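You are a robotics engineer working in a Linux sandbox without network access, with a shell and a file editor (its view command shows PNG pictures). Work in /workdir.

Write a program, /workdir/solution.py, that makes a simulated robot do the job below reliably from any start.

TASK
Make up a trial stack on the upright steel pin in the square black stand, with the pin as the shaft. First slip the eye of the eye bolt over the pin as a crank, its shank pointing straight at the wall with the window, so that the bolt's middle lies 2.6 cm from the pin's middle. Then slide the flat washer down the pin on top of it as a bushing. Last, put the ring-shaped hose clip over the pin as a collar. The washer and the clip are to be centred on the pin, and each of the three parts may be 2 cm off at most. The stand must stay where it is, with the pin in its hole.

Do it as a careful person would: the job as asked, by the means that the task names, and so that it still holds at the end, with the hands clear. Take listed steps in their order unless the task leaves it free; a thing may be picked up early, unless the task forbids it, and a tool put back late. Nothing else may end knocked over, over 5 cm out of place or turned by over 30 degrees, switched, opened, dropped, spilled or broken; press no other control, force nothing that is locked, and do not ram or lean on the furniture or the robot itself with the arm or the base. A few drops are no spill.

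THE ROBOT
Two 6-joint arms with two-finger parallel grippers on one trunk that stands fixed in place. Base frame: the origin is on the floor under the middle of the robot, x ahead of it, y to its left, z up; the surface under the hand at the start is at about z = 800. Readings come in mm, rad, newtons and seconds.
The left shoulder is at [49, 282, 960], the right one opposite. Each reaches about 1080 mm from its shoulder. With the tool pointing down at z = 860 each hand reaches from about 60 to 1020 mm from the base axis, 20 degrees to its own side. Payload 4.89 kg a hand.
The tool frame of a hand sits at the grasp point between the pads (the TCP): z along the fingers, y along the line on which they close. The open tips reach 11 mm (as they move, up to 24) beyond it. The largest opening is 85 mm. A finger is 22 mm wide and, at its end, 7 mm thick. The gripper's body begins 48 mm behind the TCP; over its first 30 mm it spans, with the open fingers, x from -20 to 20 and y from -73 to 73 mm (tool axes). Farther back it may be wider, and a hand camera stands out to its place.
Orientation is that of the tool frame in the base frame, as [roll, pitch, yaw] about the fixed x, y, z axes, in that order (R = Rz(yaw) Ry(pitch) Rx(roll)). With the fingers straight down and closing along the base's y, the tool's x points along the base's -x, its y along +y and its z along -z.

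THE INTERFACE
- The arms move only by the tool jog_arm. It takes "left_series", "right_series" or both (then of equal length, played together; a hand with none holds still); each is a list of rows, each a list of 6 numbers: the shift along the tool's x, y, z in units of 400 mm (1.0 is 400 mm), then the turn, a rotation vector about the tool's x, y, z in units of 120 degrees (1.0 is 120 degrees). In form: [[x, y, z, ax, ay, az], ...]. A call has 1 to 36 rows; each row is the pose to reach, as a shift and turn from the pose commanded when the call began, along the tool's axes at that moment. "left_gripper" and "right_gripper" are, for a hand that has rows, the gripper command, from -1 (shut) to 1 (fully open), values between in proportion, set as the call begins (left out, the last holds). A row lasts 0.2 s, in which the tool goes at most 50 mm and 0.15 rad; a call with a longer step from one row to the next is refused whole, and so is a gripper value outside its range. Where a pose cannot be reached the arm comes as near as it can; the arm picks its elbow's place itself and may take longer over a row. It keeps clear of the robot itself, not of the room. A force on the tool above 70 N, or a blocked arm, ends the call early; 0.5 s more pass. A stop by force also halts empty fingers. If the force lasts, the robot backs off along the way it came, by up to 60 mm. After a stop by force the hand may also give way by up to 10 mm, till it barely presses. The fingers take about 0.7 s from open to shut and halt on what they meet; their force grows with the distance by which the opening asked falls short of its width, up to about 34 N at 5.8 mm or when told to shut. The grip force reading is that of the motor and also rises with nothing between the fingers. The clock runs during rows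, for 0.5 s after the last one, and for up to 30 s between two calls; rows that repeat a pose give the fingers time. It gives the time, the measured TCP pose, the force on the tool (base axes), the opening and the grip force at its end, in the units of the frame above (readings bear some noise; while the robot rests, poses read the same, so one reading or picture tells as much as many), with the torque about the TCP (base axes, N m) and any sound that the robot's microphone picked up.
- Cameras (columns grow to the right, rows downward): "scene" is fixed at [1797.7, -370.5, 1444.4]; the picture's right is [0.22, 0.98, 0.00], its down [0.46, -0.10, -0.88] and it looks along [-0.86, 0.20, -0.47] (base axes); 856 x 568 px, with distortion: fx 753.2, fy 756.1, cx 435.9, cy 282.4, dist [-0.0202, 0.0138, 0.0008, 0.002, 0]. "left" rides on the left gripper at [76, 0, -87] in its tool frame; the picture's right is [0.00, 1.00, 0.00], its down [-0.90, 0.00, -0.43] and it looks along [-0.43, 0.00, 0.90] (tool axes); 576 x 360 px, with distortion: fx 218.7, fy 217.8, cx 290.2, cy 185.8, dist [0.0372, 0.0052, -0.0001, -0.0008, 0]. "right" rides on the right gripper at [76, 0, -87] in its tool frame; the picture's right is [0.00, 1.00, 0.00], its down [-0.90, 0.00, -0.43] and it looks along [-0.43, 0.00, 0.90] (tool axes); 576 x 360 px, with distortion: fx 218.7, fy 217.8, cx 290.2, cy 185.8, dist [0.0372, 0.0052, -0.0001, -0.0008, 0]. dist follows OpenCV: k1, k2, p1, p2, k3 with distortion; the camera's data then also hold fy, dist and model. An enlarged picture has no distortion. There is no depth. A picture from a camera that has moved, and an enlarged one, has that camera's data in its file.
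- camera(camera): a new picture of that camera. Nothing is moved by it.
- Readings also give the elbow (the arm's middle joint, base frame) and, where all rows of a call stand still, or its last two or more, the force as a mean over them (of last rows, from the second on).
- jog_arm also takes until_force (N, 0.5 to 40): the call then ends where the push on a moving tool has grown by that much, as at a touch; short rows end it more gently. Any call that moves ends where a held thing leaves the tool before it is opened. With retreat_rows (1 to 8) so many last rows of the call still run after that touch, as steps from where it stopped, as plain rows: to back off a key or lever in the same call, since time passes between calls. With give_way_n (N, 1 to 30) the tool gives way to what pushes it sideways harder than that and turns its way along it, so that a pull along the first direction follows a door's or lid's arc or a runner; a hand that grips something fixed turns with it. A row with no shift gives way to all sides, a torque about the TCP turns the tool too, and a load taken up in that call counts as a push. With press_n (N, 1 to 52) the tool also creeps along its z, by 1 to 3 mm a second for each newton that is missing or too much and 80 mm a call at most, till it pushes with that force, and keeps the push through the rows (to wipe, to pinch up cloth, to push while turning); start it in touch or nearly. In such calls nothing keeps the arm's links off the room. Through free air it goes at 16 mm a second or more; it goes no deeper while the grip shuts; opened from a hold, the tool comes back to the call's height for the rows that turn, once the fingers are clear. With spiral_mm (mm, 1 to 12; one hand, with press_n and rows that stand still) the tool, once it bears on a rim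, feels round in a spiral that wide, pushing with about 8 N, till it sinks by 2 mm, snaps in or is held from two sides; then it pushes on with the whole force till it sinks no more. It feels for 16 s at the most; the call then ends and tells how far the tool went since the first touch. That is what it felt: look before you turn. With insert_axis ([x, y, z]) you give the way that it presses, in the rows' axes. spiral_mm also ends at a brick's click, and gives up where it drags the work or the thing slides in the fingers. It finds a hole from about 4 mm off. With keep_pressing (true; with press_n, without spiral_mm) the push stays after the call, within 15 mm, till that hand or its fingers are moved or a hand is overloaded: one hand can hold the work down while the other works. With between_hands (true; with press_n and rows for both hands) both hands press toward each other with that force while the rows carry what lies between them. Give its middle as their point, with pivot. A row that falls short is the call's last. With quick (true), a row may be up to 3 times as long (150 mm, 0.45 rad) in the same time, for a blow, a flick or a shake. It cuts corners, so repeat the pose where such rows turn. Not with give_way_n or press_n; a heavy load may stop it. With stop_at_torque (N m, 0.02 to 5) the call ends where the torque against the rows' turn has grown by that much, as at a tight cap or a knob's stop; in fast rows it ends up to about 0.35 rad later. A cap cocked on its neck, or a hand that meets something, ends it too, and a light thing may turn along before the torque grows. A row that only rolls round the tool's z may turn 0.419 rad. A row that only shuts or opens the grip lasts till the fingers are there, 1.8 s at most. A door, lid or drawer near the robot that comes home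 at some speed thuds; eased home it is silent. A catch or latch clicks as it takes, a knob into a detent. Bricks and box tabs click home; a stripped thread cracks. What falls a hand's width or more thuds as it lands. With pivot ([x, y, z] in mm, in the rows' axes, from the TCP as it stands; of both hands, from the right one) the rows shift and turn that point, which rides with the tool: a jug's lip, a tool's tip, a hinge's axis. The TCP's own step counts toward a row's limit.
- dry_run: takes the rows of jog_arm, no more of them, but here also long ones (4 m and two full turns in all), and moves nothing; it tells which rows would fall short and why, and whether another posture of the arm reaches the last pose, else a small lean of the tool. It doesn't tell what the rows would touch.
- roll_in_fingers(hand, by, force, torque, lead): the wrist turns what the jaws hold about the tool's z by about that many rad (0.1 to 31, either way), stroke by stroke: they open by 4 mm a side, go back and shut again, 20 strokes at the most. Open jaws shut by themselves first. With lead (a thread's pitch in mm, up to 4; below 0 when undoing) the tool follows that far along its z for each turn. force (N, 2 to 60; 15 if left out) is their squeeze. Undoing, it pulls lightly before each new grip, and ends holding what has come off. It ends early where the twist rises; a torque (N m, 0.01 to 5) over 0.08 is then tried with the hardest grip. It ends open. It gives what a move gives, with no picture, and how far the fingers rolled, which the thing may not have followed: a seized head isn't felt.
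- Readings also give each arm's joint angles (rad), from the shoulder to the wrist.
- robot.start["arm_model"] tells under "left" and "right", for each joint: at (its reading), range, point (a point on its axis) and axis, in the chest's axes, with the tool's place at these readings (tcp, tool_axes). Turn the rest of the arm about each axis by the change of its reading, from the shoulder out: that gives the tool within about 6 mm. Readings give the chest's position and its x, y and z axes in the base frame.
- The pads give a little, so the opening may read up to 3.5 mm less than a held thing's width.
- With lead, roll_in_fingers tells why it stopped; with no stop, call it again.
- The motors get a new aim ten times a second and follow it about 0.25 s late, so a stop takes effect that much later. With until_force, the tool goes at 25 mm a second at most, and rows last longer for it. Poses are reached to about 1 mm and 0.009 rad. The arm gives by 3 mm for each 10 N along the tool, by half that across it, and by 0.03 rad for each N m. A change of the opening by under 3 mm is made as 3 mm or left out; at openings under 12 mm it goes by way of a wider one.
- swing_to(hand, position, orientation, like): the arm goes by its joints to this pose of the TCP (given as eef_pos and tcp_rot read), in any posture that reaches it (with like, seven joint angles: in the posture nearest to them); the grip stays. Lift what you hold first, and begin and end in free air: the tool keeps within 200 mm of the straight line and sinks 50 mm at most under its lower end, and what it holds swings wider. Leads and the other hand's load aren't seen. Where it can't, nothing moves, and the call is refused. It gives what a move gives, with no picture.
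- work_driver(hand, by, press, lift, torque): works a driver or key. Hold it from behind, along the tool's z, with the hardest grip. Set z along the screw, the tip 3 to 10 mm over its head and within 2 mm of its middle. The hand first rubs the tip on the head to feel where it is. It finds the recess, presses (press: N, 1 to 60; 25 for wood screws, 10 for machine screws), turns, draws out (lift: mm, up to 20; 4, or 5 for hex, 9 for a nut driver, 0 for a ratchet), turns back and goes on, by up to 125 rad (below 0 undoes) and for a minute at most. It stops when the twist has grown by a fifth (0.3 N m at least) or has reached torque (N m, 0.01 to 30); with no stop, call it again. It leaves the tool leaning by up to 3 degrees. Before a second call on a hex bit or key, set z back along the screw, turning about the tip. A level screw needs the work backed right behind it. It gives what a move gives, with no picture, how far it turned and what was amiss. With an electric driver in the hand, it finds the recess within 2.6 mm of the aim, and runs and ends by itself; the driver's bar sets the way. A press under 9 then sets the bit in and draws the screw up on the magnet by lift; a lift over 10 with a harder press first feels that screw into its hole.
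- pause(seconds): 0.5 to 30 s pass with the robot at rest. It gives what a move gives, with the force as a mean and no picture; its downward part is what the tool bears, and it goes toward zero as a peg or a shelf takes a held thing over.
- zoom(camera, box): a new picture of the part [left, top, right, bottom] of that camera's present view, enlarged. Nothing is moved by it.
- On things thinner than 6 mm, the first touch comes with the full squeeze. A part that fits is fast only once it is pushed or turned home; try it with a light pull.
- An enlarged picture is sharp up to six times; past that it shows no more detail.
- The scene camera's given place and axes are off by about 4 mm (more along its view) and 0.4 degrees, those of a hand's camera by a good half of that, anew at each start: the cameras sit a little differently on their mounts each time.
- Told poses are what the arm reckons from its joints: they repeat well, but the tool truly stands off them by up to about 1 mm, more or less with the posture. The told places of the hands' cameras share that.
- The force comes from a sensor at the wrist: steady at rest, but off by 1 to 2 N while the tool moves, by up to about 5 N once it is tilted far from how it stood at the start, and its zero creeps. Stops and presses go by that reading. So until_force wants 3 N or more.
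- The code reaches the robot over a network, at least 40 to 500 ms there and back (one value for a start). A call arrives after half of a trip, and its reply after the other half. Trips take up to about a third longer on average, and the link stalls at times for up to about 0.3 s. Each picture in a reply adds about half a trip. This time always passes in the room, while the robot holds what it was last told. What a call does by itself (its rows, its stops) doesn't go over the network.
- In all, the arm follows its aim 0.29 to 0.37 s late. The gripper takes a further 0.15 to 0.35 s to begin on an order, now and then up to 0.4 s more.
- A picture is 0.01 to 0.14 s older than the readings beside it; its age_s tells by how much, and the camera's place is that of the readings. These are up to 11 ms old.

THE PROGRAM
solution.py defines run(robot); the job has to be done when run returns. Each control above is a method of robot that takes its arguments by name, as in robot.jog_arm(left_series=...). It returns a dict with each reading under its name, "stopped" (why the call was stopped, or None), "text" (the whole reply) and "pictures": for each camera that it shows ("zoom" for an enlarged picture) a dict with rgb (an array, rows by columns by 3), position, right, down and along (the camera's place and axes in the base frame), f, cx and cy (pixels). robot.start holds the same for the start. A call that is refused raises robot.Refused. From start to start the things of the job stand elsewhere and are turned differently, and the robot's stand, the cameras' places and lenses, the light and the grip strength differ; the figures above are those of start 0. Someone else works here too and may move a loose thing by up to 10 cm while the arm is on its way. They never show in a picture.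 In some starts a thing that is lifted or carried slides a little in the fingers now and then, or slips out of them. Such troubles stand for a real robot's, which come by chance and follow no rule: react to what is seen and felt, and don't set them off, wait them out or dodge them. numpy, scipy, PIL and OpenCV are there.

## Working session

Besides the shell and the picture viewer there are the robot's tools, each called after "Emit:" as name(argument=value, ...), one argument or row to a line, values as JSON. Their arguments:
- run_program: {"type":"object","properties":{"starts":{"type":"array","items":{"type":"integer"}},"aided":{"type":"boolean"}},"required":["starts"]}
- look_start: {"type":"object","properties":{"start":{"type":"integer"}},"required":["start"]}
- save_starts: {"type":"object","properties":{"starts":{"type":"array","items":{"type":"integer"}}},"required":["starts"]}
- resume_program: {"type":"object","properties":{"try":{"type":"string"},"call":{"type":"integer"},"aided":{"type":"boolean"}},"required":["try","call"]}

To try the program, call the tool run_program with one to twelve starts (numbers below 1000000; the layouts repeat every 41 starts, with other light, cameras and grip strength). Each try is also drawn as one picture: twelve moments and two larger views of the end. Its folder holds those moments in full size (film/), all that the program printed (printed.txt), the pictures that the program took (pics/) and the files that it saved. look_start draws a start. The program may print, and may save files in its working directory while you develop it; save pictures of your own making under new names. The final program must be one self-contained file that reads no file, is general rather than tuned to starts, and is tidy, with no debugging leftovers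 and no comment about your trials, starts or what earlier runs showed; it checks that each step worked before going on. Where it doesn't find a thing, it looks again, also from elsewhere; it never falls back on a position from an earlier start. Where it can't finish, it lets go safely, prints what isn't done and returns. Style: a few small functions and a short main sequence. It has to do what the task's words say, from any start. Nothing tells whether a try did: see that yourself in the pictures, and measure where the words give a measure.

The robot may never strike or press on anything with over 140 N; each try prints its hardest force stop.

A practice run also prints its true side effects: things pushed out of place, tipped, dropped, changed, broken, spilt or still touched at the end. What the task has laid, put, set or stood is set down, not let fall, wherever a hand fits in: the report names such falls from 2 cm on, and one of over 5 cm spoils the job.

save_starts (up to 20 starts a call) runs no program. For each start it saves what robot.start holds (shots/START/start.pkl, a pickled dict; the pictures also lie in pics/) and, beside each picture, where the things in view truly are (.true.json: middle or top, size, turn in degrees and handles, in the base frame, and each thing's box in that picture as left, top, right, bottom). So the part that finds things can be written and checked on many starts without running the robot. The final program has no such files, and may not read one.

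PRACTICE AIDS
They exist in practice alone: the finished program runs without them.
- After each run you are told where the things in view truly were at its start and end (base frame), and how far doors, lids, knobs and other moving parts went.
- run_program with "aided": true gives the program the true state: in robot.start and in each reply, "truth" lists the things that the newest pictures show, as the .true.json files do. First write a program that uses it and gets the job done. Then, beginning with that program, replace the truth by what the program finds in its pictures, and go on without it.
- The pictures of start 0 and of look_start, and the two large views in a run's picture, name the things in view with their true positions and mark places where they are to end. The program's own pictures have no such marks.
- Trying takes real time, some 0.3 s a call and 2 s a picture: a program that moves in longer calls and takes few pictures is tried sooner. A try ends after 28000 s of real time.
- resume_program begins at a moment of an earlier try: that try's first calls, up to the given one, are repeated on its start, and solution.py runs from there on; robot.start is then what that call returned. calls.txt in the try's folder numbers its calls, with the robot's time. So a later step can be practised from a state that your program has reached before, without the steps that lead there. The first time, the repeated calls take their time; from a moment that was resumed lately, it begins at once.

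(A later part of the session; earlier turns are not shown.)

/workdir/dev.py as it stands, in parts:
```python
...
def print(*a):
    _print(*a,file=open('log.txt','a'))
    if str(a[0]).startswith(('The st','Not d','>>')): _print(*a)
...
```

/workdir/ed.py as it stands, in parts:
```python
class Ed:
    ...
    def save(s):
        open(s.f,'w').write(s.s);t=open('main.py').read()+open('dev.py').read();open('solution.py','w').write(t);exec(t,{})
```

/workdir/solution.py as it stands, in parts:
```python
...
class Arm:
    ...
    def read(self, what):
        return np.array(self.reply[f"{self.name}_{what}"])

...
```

View /workdir/runs/037_start28/film.png

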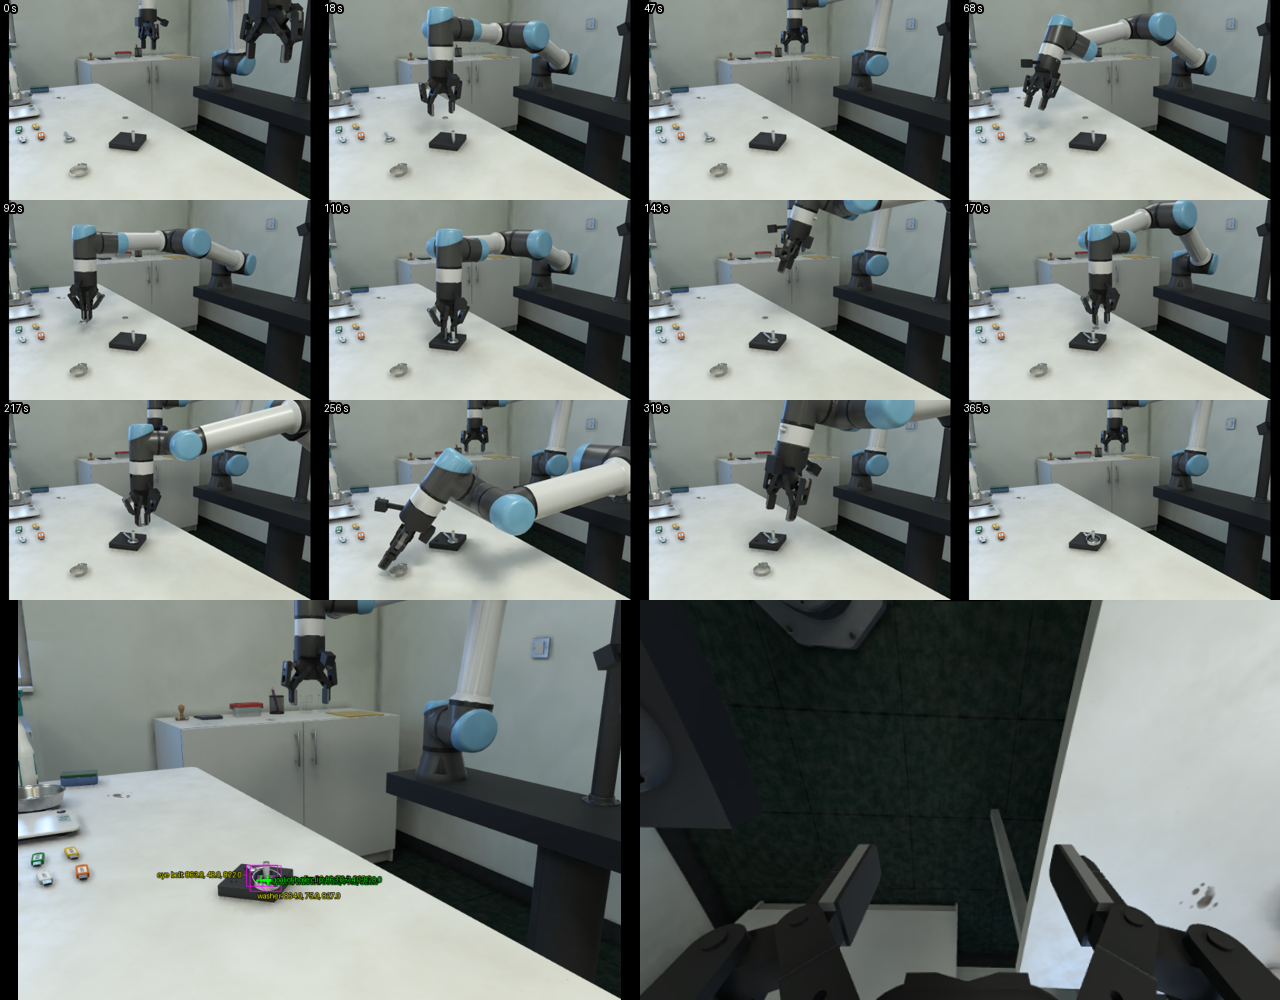

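```bash
cd /workdir && ls runs/037_start28 && ls runs/037_start28/pics | tail -12 && ls runs/037_start28/film && tail -8 runs/037_start28/calls.txt | cut -c1-220; cat show.py
```

```text
calls.txt
film
film.png
pics
printed.txt
solution.py
201_zoom.json
201_zoom.png
206_zoom.json
206_zoom.png
215_zoom.json
215_zoom.png
216_zoom.json
216_zoom.png
224_zoom.json
224_zoom.png
225_zoom.json
225_zoom.png
00_0s.png
01_18s.png
02_47s.png
03_68s.png
04_92s.png
05_110s.png
06_143s.png
07_170s.png
08_217s.png
09_256s.png
10_319s.png
11_365s.png
185 350.2 s jog_arm
186 352.2 s jog_arm
187 353.8 s jog_arm
188 354.1 s zoom
189 354.7 s zoom
190 356.5 s jog_arm
191 360.5 s jog_arm
192 364.5 s jog_arm
# show.py out cols width run:n,n,n run:n ...
import sys,pickle,glob
from PIL import Image, ImageDraw
out,cols,w=sys.argv[1],int(sys.argv[2]),int(sys.argv[3])
ims=[]
for a in sys.argv[4:]:
    r,ns=a.split(':')
    for f in sorted(glob.glob('runs/%s/data.pkl'%r)):
        D=pickle.load(open(f,'rb'))
        for d in D:
            if any(k==str(d['n']) or k==d['who']+'/'+str(d['part']).split()[-1] for k in ns.split(',')):
                i=Image.fromarray(d['pic']['rgb']);s=w/max(i.size);i=i.resize((int(i.width*s),int(i.height*s)),Image.LANCZOS)
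                ImageDraw.Draw(i).text((3,3),'%s %d'%(f.split('/')[1],d['n']),fill=(255,0,0));ims.append(i)
h=max(i.height for i in ims)
W=Image.new('RGB',(cols*w,h*((len(ims)+cols-1)//cols)))
for k,i in enumerate(ims): W.paste(i,(k%cols*w,k//cols*h))
W.save(out)
```

```bash
cd /workdir && cat > lastz.py <<'E'
import sys,glob
from PIL import Image, ImageDraw
ims=[]
for d in sorted(glob.glob('runs/%s_start*'%sys.argv[1])):
    f=sorted(glob.glob(d+'/pics/*_zoom.png'))[-1]
    i=Image.open(f).convert('RGB');s=380/max(i.size);i=i.resize((int(i.width*s),int(i.height*s)),Image.LANCZOS)
    ImageDraw.Draw(i).text((3,3),d,fill=(255,0,0));ims.append(i)
h=max(i.height for i in ims)
W=Image.new('RGB',(4*380,h*((len(ims)+3)//4)))
for k,i in enumerate(ims): W.paste(i,(k%4*380,k//4*h))
W.save(sys.argv[2])
E
python3 lastz.py 037 last037.png
```

```text
(no output)
```

View /workdir/last037.png

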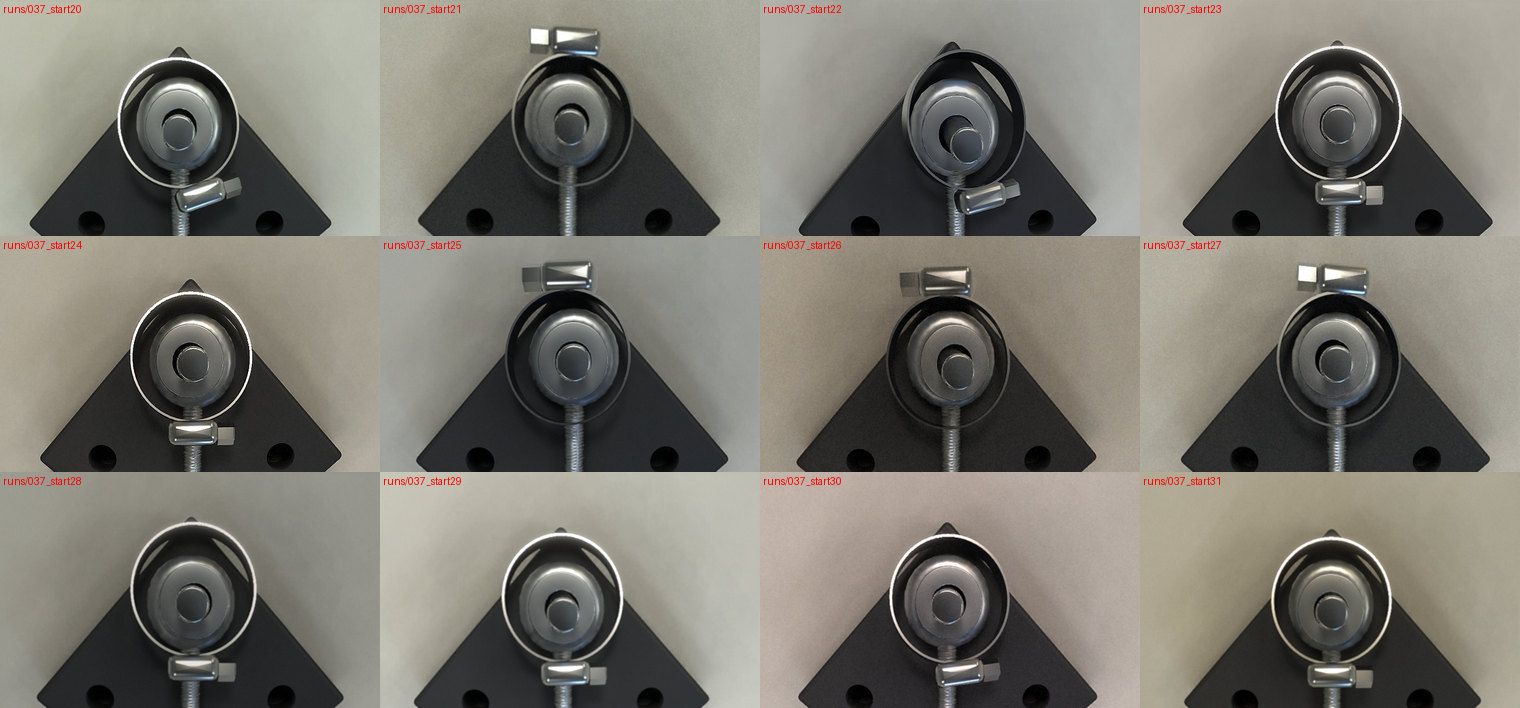

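Emit:
run_program(
  starts=[32,33,34,35,36,37,38,39,40],
)

```text
start 32: the program ran to its end; ended at 238 s after 125 calls; force stops 0; side effects: none; picture: runs/038_start32/film.png
truly, at the start (base frame, mm): eye bolt middle [889.0, -106.0, 804.0], turned -90.0 degrees; white bench top [945.0, -150.0, 800.0], turned -90.0 degrees; washer middle [700.0, 39.0, 801.0], turned 1.0 degrees; hose clip middle [991.0, 100.0, 806.0], turned 11.0 degrees
truly, at the end (base frame, mm): eye bolt middle [864.0, 48.0, 822.0], turned -90.0 degrees; white bench top [945.0, -150.0, 800.0], turned -90.0 degrees; washer middle [863.0, 75.0, 827.0], turned 15.0 degrees; hose clip middle [864.0, 72.0, 829.0], turned 1.0 degrees
truly, parts that move: bench scale tare button slides from 0 (shut) to 2 (open) mm: -0 at the start, -0 to -0 on the way, -0 at the end
The stack is made up.

start 33: the program ran to its end; ended at 250 s after 142 calls; force stops 0; side effects: none; picture: runs/038_start33/film.png
truly, at the start (base frame, mm): eye bolt middle [859.0, -243.0, 804.0], turned -90.0 degrees; white bench top [845.0, -250.0, 800.0], turned -90.0 degrees; washer middle [697.0, -191.0, 801.0], turned -26.0 degrees; hose clip middle [913.0, 18.0, 806.0], turned -3.0 degrees; dowel pin middle [763.0, -24.0, 829.0], turned -135.0 degrees; pin stand middle [763.0, -61.0, 809.0], turned -135.0 degrees
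truly, at the end (base frame, mm): eye bolt middle [763.0, -52.0, 822.0], turned -90.0 degrees; white bench top [845.0, -250.0, 800.0], turned -90.0 degrees; washer middle [764.0, -23.0, 827.0], turned -11.0 degrees; hose clip middle [763.0, -29.0, 829.0], turned 3.0 degrees
The stack is made up.

start 34: the program ran to its end; ended at 257 s after 159 calls; force stops 0; side effects: none; picture: runs/038_start34/film.png
truly, at the start (base frame, mm): eye bolt middle [1031.0, -27.0, 804.0], turned -90.0 degrees; white bench top [895.0, -200.0, 800.0], turned -90.0 degrees; washer middle [623.0, 0.0, 801.0], turned 170.0 degrees; hose clip middle [965.0, 97.0, 806.0], turned -109.0 degrees; dowel pin middle [813.0, 26.0, 829.0], turned -135.0 degrees
truly, at the end (base frame, mm): eye bolt middle [813.0, -1.0, 822.0], turned -90.0 degrees; white bench top [895.0, -200.0, 800.0], turned -90.0 degrees; washer middle [813.0, 26.0, 827.0], turned 80.0 degrees; hose clip middle [814.0, 31.0, 828.0], turned 178.0 degrees
The stack is made up.

start 35: the program ran to its end; ended at 188 s after 128 calls; force stops 0; side effects: none; picture: runs/038_start35/film.png
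truly, at the start (base frame, mm): eye bolt middle [969.0, -72.0, 804.0], turned -90.0 degrees; white bench top [895.0, -200.0, 800.0], turned -90.0 degrees; washer middle [662.0, -165.0, 801.0], turned 148.0 degrees; hose clip middle [868.0, 103.0, 806.0], turned -157.0 degrees; dowel pin middle [813.0, 26.0, 829.0], turned -135.0 degrees; pin stand middle [813.0, -11.0, 809.0], turned -135.0 degrees
truly, at the end (base frame, mm): eye bolt middle [813.0, -1.0, 822.0], turned -90.0 degrees; white bench top [895.0, -200.0, 800.0], turned -90.0 degrees; washer middle [813.0, 26.0, 827.0], turned 165.0 degrees; hose clip middle [815.0, 31.0, 828.0], turned 172.0 degrees
truly, parts that move: bench scale tare button slides from 0 (shut) to 2 (open) mm: -0 at the start, -0 to -0 on the way, -0 at the end
The stack is made up.

start 36: the program ran to its end; ended at 254 s after 156 calls; force stops 0; side effects: none; picture: runs/038_start36/film.png
truly, at the start (base frame, mm): eye bolt middle [889.0, -216.0, 804.0], turned -90.0 degrees; white bench top [895.0, -150.0, 800.0], turned -90.0 degrees; washer middle [665.0, 12.0, 801.0], turned 60.0 degrees; hose clip middle [904.0, 224.0, 806.0], turned -162.0 degrees; dowel pin middle [813.0, 76.0, 829.0], turned -135.0 degrees; pin stand middle [813.0, 39.0, 809.0], turned -135.0 degrees
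truly, at the end (base frame, mm): eye bolt middle [813.0, 49.0, 822.0], turned -91.0 degrees; white bench top [895.0, -150.0, 800.0], turned -90.0 degrees; washer middle [813.0, 76.0, 827.0], turned 75.0 degrees; hose clip middle [815.0, 80.0, 828.0], turned 170.0 degrees
truly, parts that move: bench scale tare button slides from 0 (shut) to 2 (open) mm: -0 at the start, -0 to -0 on the way, -0 at the end
The stack is made up.

start 37: the program ran to its end; ended at 250 s after 140 calls; force stops 0; side effects: none; picture: runs/038_start37/film.png
truly, at the start (base frame, mm): eye bolt middle [925.0, -64.0, 804.0], turned -90.0 degrees; white bench top [895.0, -150.0, 800.0], turned -90.0 degrees; washer middle [730.0, -96.0, 801.0], turned 143.0 degrees; hose clip middle [1003.0, 124.0, 806.0], turned -3.0 degrees; dowel pin middle [813.0, 76.0, 829.0], turned -135.0 degrees
truly, at the end (base frame, mm): eye bolt middle [816.0, 51.0, 822.0], turned -91.0 degrees; white bench top [895.0, -150.0, 800.0], turned -90.0 degrees; washer middle [815.0, 76.0, 827.0], turned 159.0 degrees; hose clip middle [822.0, 75.0, 828.0], turned 11.0 degrees
truly, parts that move: bench scale tare button slides from 0 (shut) to 2 (open) mm: -0 at the start, -0 to -0 on the way, -0 at the end
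The stack is made up.

start 38: the program ran to its end; ended at 245 s after 131 calls; force stops 0; side effects: none; picture: runs/038_start38/film.png
truly, at the start (base frame, mm): eye bolt middle [982.0, -56.0, 804.0], turned -90.0 degrees; white bench top [845.0, -150.0, 800.0], turned -90.0 degrees; washer middle [861.0, -8.0, 801.0], turned -168.0 degrees; hose clip middle [927.0, 123.0, 806.0], turned 161.0 degrees; dowel pin middle [763.0, 76.0, 829.0], turned -135.0 degrees; pin stand middle [763.0, 39.0, 809.0], turned -135.0 degrees
truly, at the end (base frame, mm): eye bolt middle [763.0, 49.0, 822.0], turned -90.0 degrees; white bench top [845.0, -150.0, 800.0], turned -90.0 degrees; washer middle [763.0, 76.0, 827.0], turned -153.0 degrees; hose clip middle [765.0, 79.0, 828.0], turned 177.0 degrees
The stack is made up.

start 39: the program ran to its end; ended at 285 s after 169 calls; force stops 0; side effects: none; picture: runs/038_start39/film.png
truly, at the start (base frame, mm): eye bolt middle [991.0, -136.0, 804.0], turned -90.0 degrees; white bench top [895.0, -250.0, 800.0], turned -90.0 degrees; washer middle [833.0, -183.0, 801.0], turned 78.0 degrees; hose clip middle [985.0, -8.0, 806.0], turned 94.0 degrees; pin stand middle [813.0, -61.0, 809.0], turned -135.0 degrees; usb stick middle [1045.0, -355.0, 804.0], turned -87.0 degrees; dowel pin middle [813.0, -24.0, 829.0], turned -135.0 degrees; usb stick middle [1040.0, -250.0, 804.0], turned -94.0 degrees
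truly, at the end (base frame, mm): eye bolt middle [813.0, -52.0, 822.0], turned -89.0 degrees; white bench top [895.0, -250.0, 800.0], turned -90.0 degrees; washer middle [813.0, -24.0, 827.0], turned 105.0 degrees; hose clip middle [812.0, -19.0, 828.0], turned -179.0 degrees
The stack is made up.

start 40: the program ran to its end; ended at 203 s after 137 calls; force stops 0; side effects: none; picture: runs/038_start40/film.png
truly, at the start (base frame, mm): eye bolt middle [813.0, -160.0, 804.0], turned -90.0 degrees; white bench top [845.0, -150.0, 800.0], turned -90.0 degrees; washer middle [643.0, 53.0, 801.0], turned 133.0 degrees; hose clip middle [984.0, 154.0, 806.0], turned -96.0 degrees; dowel pin middle [763.0, 76.0, 829.0], turned -135.0 degrees; pin stand middle [763.0, 39.0, 809.0], turned -135.0 degrees
truly, at the end (base frame, mm): eye bolt middle [763.0, 50.0, 822.0], turned -90.0 degrees; white bench top [845.0, -150.0, 800.0], turned -90.0 degrees; washer middle [764.0, 75.0, 827.0], turned 134.0 degrees; hose clip middle [763.0, 81.0, 828.0], turned 179.0 degrees
The stack is made up.
```

```bash
cd /workdir && python3 lastz.py 038 last038.png; cat runs/03[78]_start*/calls.txt | awk '{$1="";$2="";print}' | sort | uniq -c; cat runs/038_start37/pics/$(ls runs/038_start37/pics | grep json | tail -1); echo; for d in runs/03[78]_start*; do echo $d $(ls $d/pics/*_zoom.png | wc -l); done; cat dev.py
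```

```text
   2093   s jog_arm
   1026   s zoom
{"position": [816.4, 83.1, 990.3], "right": [1.0, -0.0011, -0.0037], "down": [0.0005, -0.9026, 0.4305], "along": [-0.0038, -0.4305, -0.9026], "f": 642.1, "cx": 291.3, "cy": 478.1, "age_s": 0.024}
runs/037_start20 57
runs/037_start21 55
runs/037_start22 43
runs/037_start23 49
runs/037_start24 38
runs/037_start25 66
runs/037_start26 44
runs/037_start27 47
runs/037_start28 66
runs/037_start29 54
runs/037_start30 47
runs/037_start31 42
runs/038_start32 39
runs/038_start33 47
runs/038_start34 55
runs/038_start35 44
runs/038_start36 49
runs/038_start37 43
runs/038_start38 43
runs/038_start39 52
runs/038_start40 46


# ======== dev logging
import pickle, sys, time
np.set_printoptions(precision=1,suppress=True,linewidth=200)
_print=print
def print(*a):
    _print(*a,file=open('log.txt','a'))
    if str(a[0]).startswith(('The st','Not d','>>')): _print(*a)
_S=dict(T={},D=[],n=0,t=0)
def _t(n):
    t=_S['T'].get(n)
    return '' if not t else 'T%s y%d t%d'%([int(x) for x in t['centre']],t['yaw'],t['tilt'])
class _R:
    def __init__(s,r): s._r=r;s.start=r.start;s.Refused=r.Refused;_S['T'].update({t['name']:t for t in r.start.get('truth',[])})
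    def __getattr__(s,k):
        def f(**kw):
            r=getattr(s._r,k)(**kw);_S['n']+=1
            _S['T'].update({t['name']:t for t in r.get('truth',[])});_S['t']=r.get('clock',_S['t'])
            if k=='zoom': _S['pic']=r['pictures']['zoom']
            if r['stopped'] and 'as much as was asked' not in r['stopped']: print('   !STOP',_S['n'],r['stopped'][:90])
            if 'short' in r['text']: print('   !SHORT',_S['n'],[l[:160] for l in r['text'].split('\n') if 'short' in l])
            return r
        return f
_look=Arm.look
def look(self,point,radius):
    v=_look(self,point,radius);v.n=_S['n']
    _S['D'].append(dict(n=v.n,who=sys._getframe(1).f_code.co_name,part=_S.get('part'),pic=_S['pic'],P=point,rad=radius,shift=self.axes@self.camera_shift,axes=self.axes,tcp=self.read('eef_pos'),T=dict(_S['T'])))
    return v
Arm.look=look
_fit=View.fit
def fit(self,*a):
    f=_fit(self,*a)
    if sys._getframe(1).f_code.co_name!='fit_swivelled': _S.setdefault('fits',[]).append('%.2f'%f.score)
    _S['sw']=_S.get('sw',[])[-6:]+[f.score]
    return f
View.fit=fit
_fp=View.fit_pin
def fp(self,*a):
    f=_fp(self,*a);_S.setdefault('fits',[]).append('%.2f'%f.score);return f
View.fit_pin=fp
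_fs=View.fit_swivelled
def fs(self,*a,**k):
    f=_fs(self,*a,**k);_S.setdefault('fits',[]).append('%.2f@%d'%(f.score,np.argmax(_S['sw'])*6-18));return f
View.fit_swivelled=fs
def _wrap(owner,name,show):
    f=getattr(owner,name) if owner else globals()[name]
    def g(*a,**k):
        for x in a:
            if isinstance(x,Part): _S['part']=x.name
        r=f(*a,**k);print('%3d %s'%(_S['n'],name),show(r,*a),' '.join(_S.pop('fits',[])[-6:]),_t(_S.get('part')));return r
    setattr(owner,name,g) if owner else globals().__setitem__(name,g)
def _a(a): return '%s w%s g%s'%(a.point,a.read('width'),a.read('grasp_force'))
_wrap(Arm,'calibrate',lambda r,a,g:'%s %s %s'%(a.name,r,a.pin))
_wrap(Bench,'find',lambda r,b,p:'%s %s %d'%(p.name,r[0].centre,np.degrees(r[0].angle)) if r[0] else p.name+' none')
_wrap(None,'plan_slide',lambda r,*_:'%s %s %s %s'%(r[0].name,r[1][:2],r[2][:2],r[3]))
_wrap(None,'slide_clear',lambda r,b,*_:b.arms[0].name+_a(b.arms[0]))
_wrap(None,'nudge_clear',lambda r,b,*_:b.arms[0].name+_a(b.arms[0])+_t('dowel pin'))
_wrap(None,'lay_flat',lambda r,b,*_:str(r)+b.arms[0].name+_a(b.arms[0])+_t('dowel pin'))
_wrap(View,'fit_propped',lambda r,*_:'%s %.2f f%d t%d'%(r[0].place,r[0].score,np.degrees(r[1]),np.degrees(r[2])))
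_wrap(None,'pick_up',lambda r,a,*_:'%s %s %s'%(r,a.name,_a(a)))
_wrap(None,'sits_level',lambda r,a,*_:'%s pin%s focus%s w%s'%(r,a.pin,a.focus,a.read('width')))
_wrap(None,'thread',lambda r,a,*_:'%s %s'%(r,_a(a)))
_wrap(None,'is_seated',lambda r,a,*_:r)
_run=run
def run(robot):
    r=_R(robot)
    try: _run(r)
    finally:
        c=robot.start['pictures']['scene'];P=[d['P'] for d in _S['D'] if d['who']=='calibrate']
        if P:
            p=projection(c)@(P[-1]-25*UP-c['position']);h=45*c['f']/p[2];u,v=p[:2]/p[2]
            r.zoom(camera='scene',box=[int(u-h),int(v-h),int(u+h),int(v+h)]);cv2.imwrite('end.png',_S['pic']['rgb'][...,::-1])
        pickle.dump(_S['D'],open('data.pkl','wb'));print('cpu %.0f'%time.process_time())
```

View /workdir/last038.png

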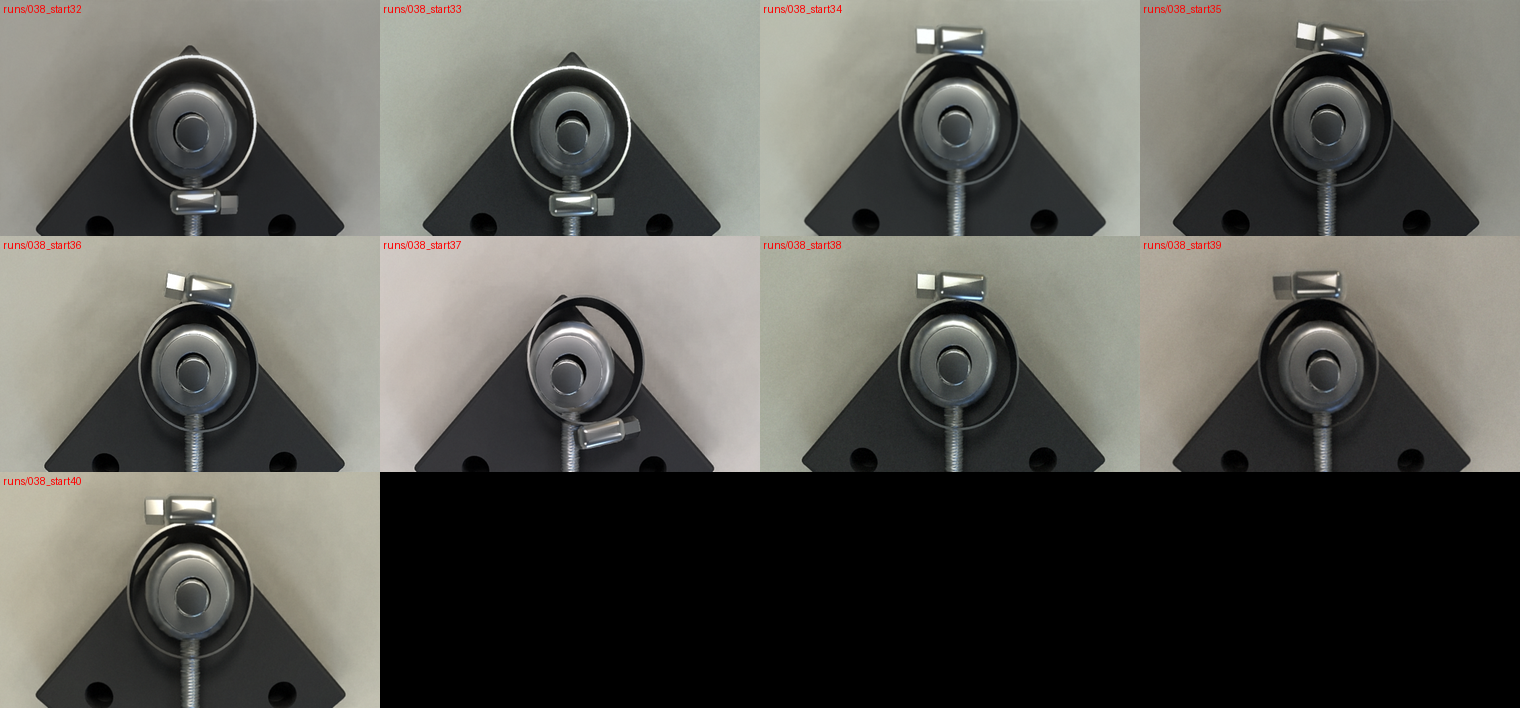

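```bash
cd /workdir && cat > carries.py <<'E'
import sys,glob,json,numpy as np
for d in sorted(glob.glob('runs/%s_start*'%sys.argv[1])):
    J=[(f.split('/')[-1][:3],json.load(open(f))) for f in sorted(glob.glob(d+'/pics/*_zoom.json'))]
    last=np.array(J[-1][1]['position'])
    groups=[];prev=False
    for n,j in J:
        p=np.array(j['position'])
        at=np.linalg.norm(p-last)<28 and j['right'][0]>0.985 and abs(p[2]-last[2])<6
        if at and not prev: groups.append([])
        if at: groups[-1].append(n)
        prev=at
    print(d,groups)
E
python3 carries.py '03[78]'
```

```text
runs/037_start20 [['011'], ['054', '055'], ['145', '147'], ['174', '175'], ['202', '203']]
runs/037_start21 [['011'], ['083', '084'], ['130', '131'], ['185', '186']]
runs/037_start22 [['145', '146']]
runs/037_start23 [['012'], ['078', '079'], ['111', '112'], ['180', '181']]
runs/037_start24 [['011'], ['054', '055'], ['108', '109'], ['140', '141']]
runs/037_start25 [['012'], ['066', '067'], ['117', '120'], ['138', '140'], ['168', '169'], ['222', '223']]
runs/037_start26 [['113', '114'], ['163', '164']]
runs/037_start27 [['012'], ['094', '095'], ['132', '133'], ['153', '155'], ['185', '186']]
runs/037_start28 [['012'], ['075', '076'], ['119', '121'], ['158', '159'], ['193', '196'], ['224', '225']]
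runs/037_start29 [['014', '018'], ['063', '064'], ['113', '114'], ['177', '178']]
runs/037_start30 [['011'], ['087', '088'], ['106', '109'], ['136', '137'], ['174', '175']]
runs/037_start31 [['012'], ['071', '072'], ['102', '103'], ['168', '169']]
runs/038_start32 [['012'], ['054', '055'], ['098', '099'], ['149', '150']]
runs/038_start33 [['014', '018'], ['072', '073'], ['106', '107'], ['167', '168']]
runs/038_start34 [['011'], ['083', '084'], ['130', '131'], ['184', '185']]
runs/038_start35 [['011'], ['067', '068'], ['110', '111'], ['148', '149']]
runs/038_start36 [['011'], ['062', '063'], ['083', '085'], ['105', '107'], ['135', '136'], ['182', '183']]
runs/038_start37 [['011'], ['070', '071'], ['104', '105'], ['167', '168']]
runs/038_start38 [['012'], ['089', '090'], ['118', '119'], ['156', '157']]
runs/038_start39 [['011'], ['079', '081'], ['110', '111'], ['142', '143'], ['198', '199']]
runs/038_start40 [['011'], ['051', '052'], ['094', '095'], ['160', '161']]
```

```bash
cd /workdir && cat > extra.py <<'E'
import glob
from PIL import Image, ImageDraw
ev=[('037_start20',145),('037_start25',117),('037_start25',138),('037_start27',153),('037_start28',119),('037_start28',193),('037_start30',106),('038_start36',83),('038_start36',105),('038_start39',79)]
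w=190
W=Image.new('RGB',(8*w,140*len(ev)))
for r,(d,n) in enumerate(ev):
    F=sorted(glob.glob('runs/%s/pics/*_zoom.png'%d));N=[int(f.split('/')[-1][:3]) for f in F];k=N.index(n)
    for c,f in enumerate(F[k-4:k+4]):
        i=Image.open(f).convert('RGB');s=min(w/i.width,138/i.height);i=i.resize((int(i.width*s),int(i.height*s)),Image.LANCZOS)
        ImageDraw.Draw(i).text((3,3),d[-2:]+' '+f.split('/')[-1][:3],fill=(255,0,0));W.paste(i,(c*w,r*140))
W.save('extra.png')
E
python3 extra.py
```

```text
(no output)
```

View /workdir/extra.png

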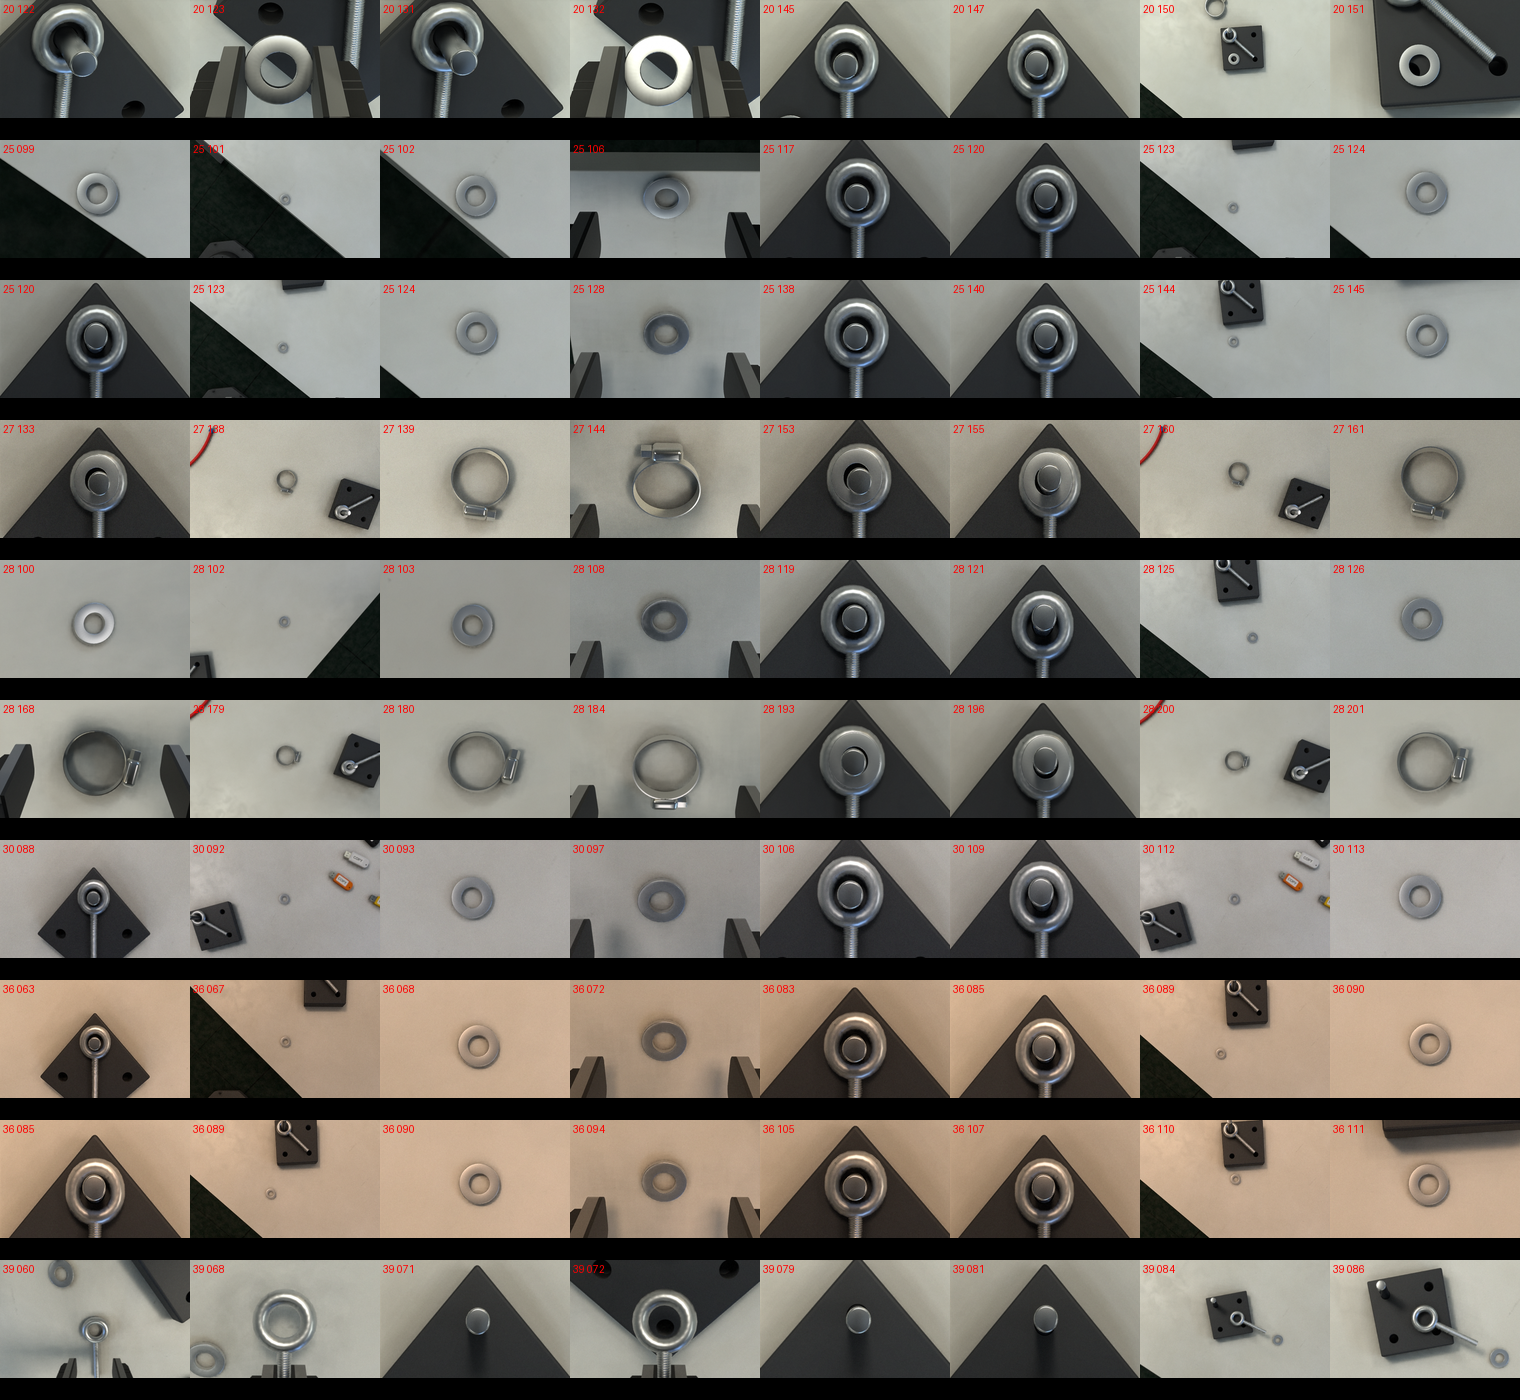

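```bash
cd /workdir && cat > extra2.py <<'E'
import glob
from PIL import Image, ImageDraw
F=[]
for d,a,b in [('037_start22',15,999),('037_start26',15,999),('037_start20',90,175),('038_start39',68,111)]:
    G=[f for f in sorted(glob.glob('runs/%s/pics/*_zoom.png'%d)) if a<=int(f.split('/')[-1][:3])<=b]
    F+=G+[None]*(-len(G)%14)
w=110
W=Image.new('RGB',(14*w,74*(len(F)//14)))
for k,f in enumerate(F):
    if not f: continue
    i=Image.open(f).convert('RGB');s=min(w/i.width,72/i.height);i=i.resize((int(i.width*s),int(i.height*s)),Image.LANCZOS)
    ImageDraw.Draw(i).text((2,1),f.split('/')[1][-2:]+' '+f.split('/')[-1][:3],fill=(255,0,0));W.paste(i,(k%14*w,k//14*74))
W.save('extra2.png')
E
python3 extra2.py; echo; awk '{printf "%s:%s:%s ", $1,$2,substr($4,1,1)}' runs/037_start20/calls.txt | tr ' ' '\n' | sed -n '85,128p' | tr '\n' ' '; echo; awk '{printf "%s:%s:%s ", $1,$2,substr($4,1,1)}' runs/038_start39/calls.txt | tr ' ' '\n' | sed -n '50,72p' | tr '\n' ' '; echo; cmp solution.py main.py && cmp solution.py runs/038_start40/solution.py && echo same; grep -nE "open\(|truth|pickle|imwrite|import " solution.py; python3 -m pyflakes solution.py 2>&1 | head
```

```text
85:134.2:j 86:135.2:j 87:136.8:j 88:137.9:j 89:139.1:j 90:139.2:z 91:139.5:z 92:141.0:j 93:142.2:j 94:143.2:j 95:144.8:j 96:145.8:j 97:147.0:j 98:147.1:z 99:147.5:z 100:148.9:j 101:150.2:j 102:151.2:j 103:152.8:j 104:153.8:j 105:155.0:j 106:155.2:z 107:155.5:z 108:156.9:j 109:158.1:j 110:159.2:j 111:161.0:j 112:162.0:j 113:163.2:j 114:166.9:j 115:169.2:j 116:171.0:j 117:172.9:j 118:173.0:z 119:174.2:j 120:174.4:z 121:175.6:j 122:178.4:j 123:178.6:z 124:179.5:z 125:182.9:j 126:185.9:j 127:186.9:j 128:187.1:z 
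50:87.8:j 51:89.0:j 52:92.6:j 53:92.8:z 54:94.9:j 55:96.5:j 56:96.6:z 57:97.1:z 58:101.2:j 59:103.5:j 60:105.2:j 61:107.0:j 62:107.2:z 63:108.4:j 64:108.6:z 65:109.8:j 66:112.6:j 67:112.8:z 68:114.1:z 69:117.3:j 70:118.3:j 71:118.5:z 72:120.3:j 
same
5:from collections import namedtuple
6:from itertools import islice, product
8:import cv2
9:import numpy as np
10:from scipy.spatial import cKDTree
11:from scipy.spatial.transform import Rotation
python3.13: No module named pyflakes
```

View /workdir/extra2.png

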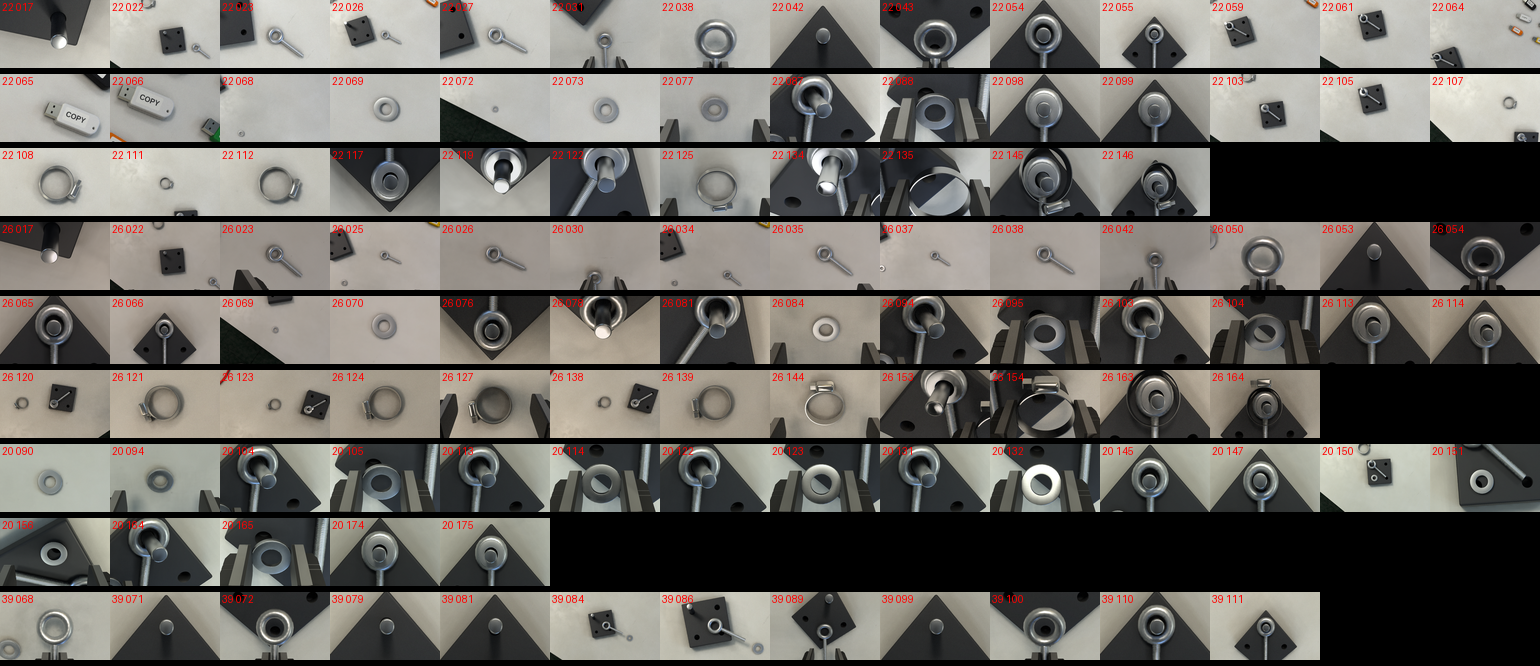

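```bash
cd /workdir && cmp solution.py runs/037_start20/solution.py && cmp solution.py runs/038_start40/solution.py && echo "solution.py is the tested file" && python3 -c "import ast;ast.parse(open('solution.py').read())" && for d in runs/03[78]_start*; do python3 - $d <<'E'
import sys,re
s=''.join(l.split()[3][0] for l in open(sys.argv[1]+'/calls.txt'))
t=[float(l.split()[1]) for l in open(sys.argv[1]+'/calls.txt')]
m=[(x.start()+1,round(t[x.start()+8]-t[x.start()],1)) for x in re.finditer('(?=zzjjjjjjzz)',s)]
if m: print(sys.argv[1],m)
E
done; cat runs/03[78]_start*/printed.txt | sort | uniq -c
```

```text
solution.py is the tested file
runs/037_start20 [(82, 8.9), (90, 7.9), (98, 8.1)]
runs/037_start26 [(76, 7.1)]
     21 The stack is made up.
```

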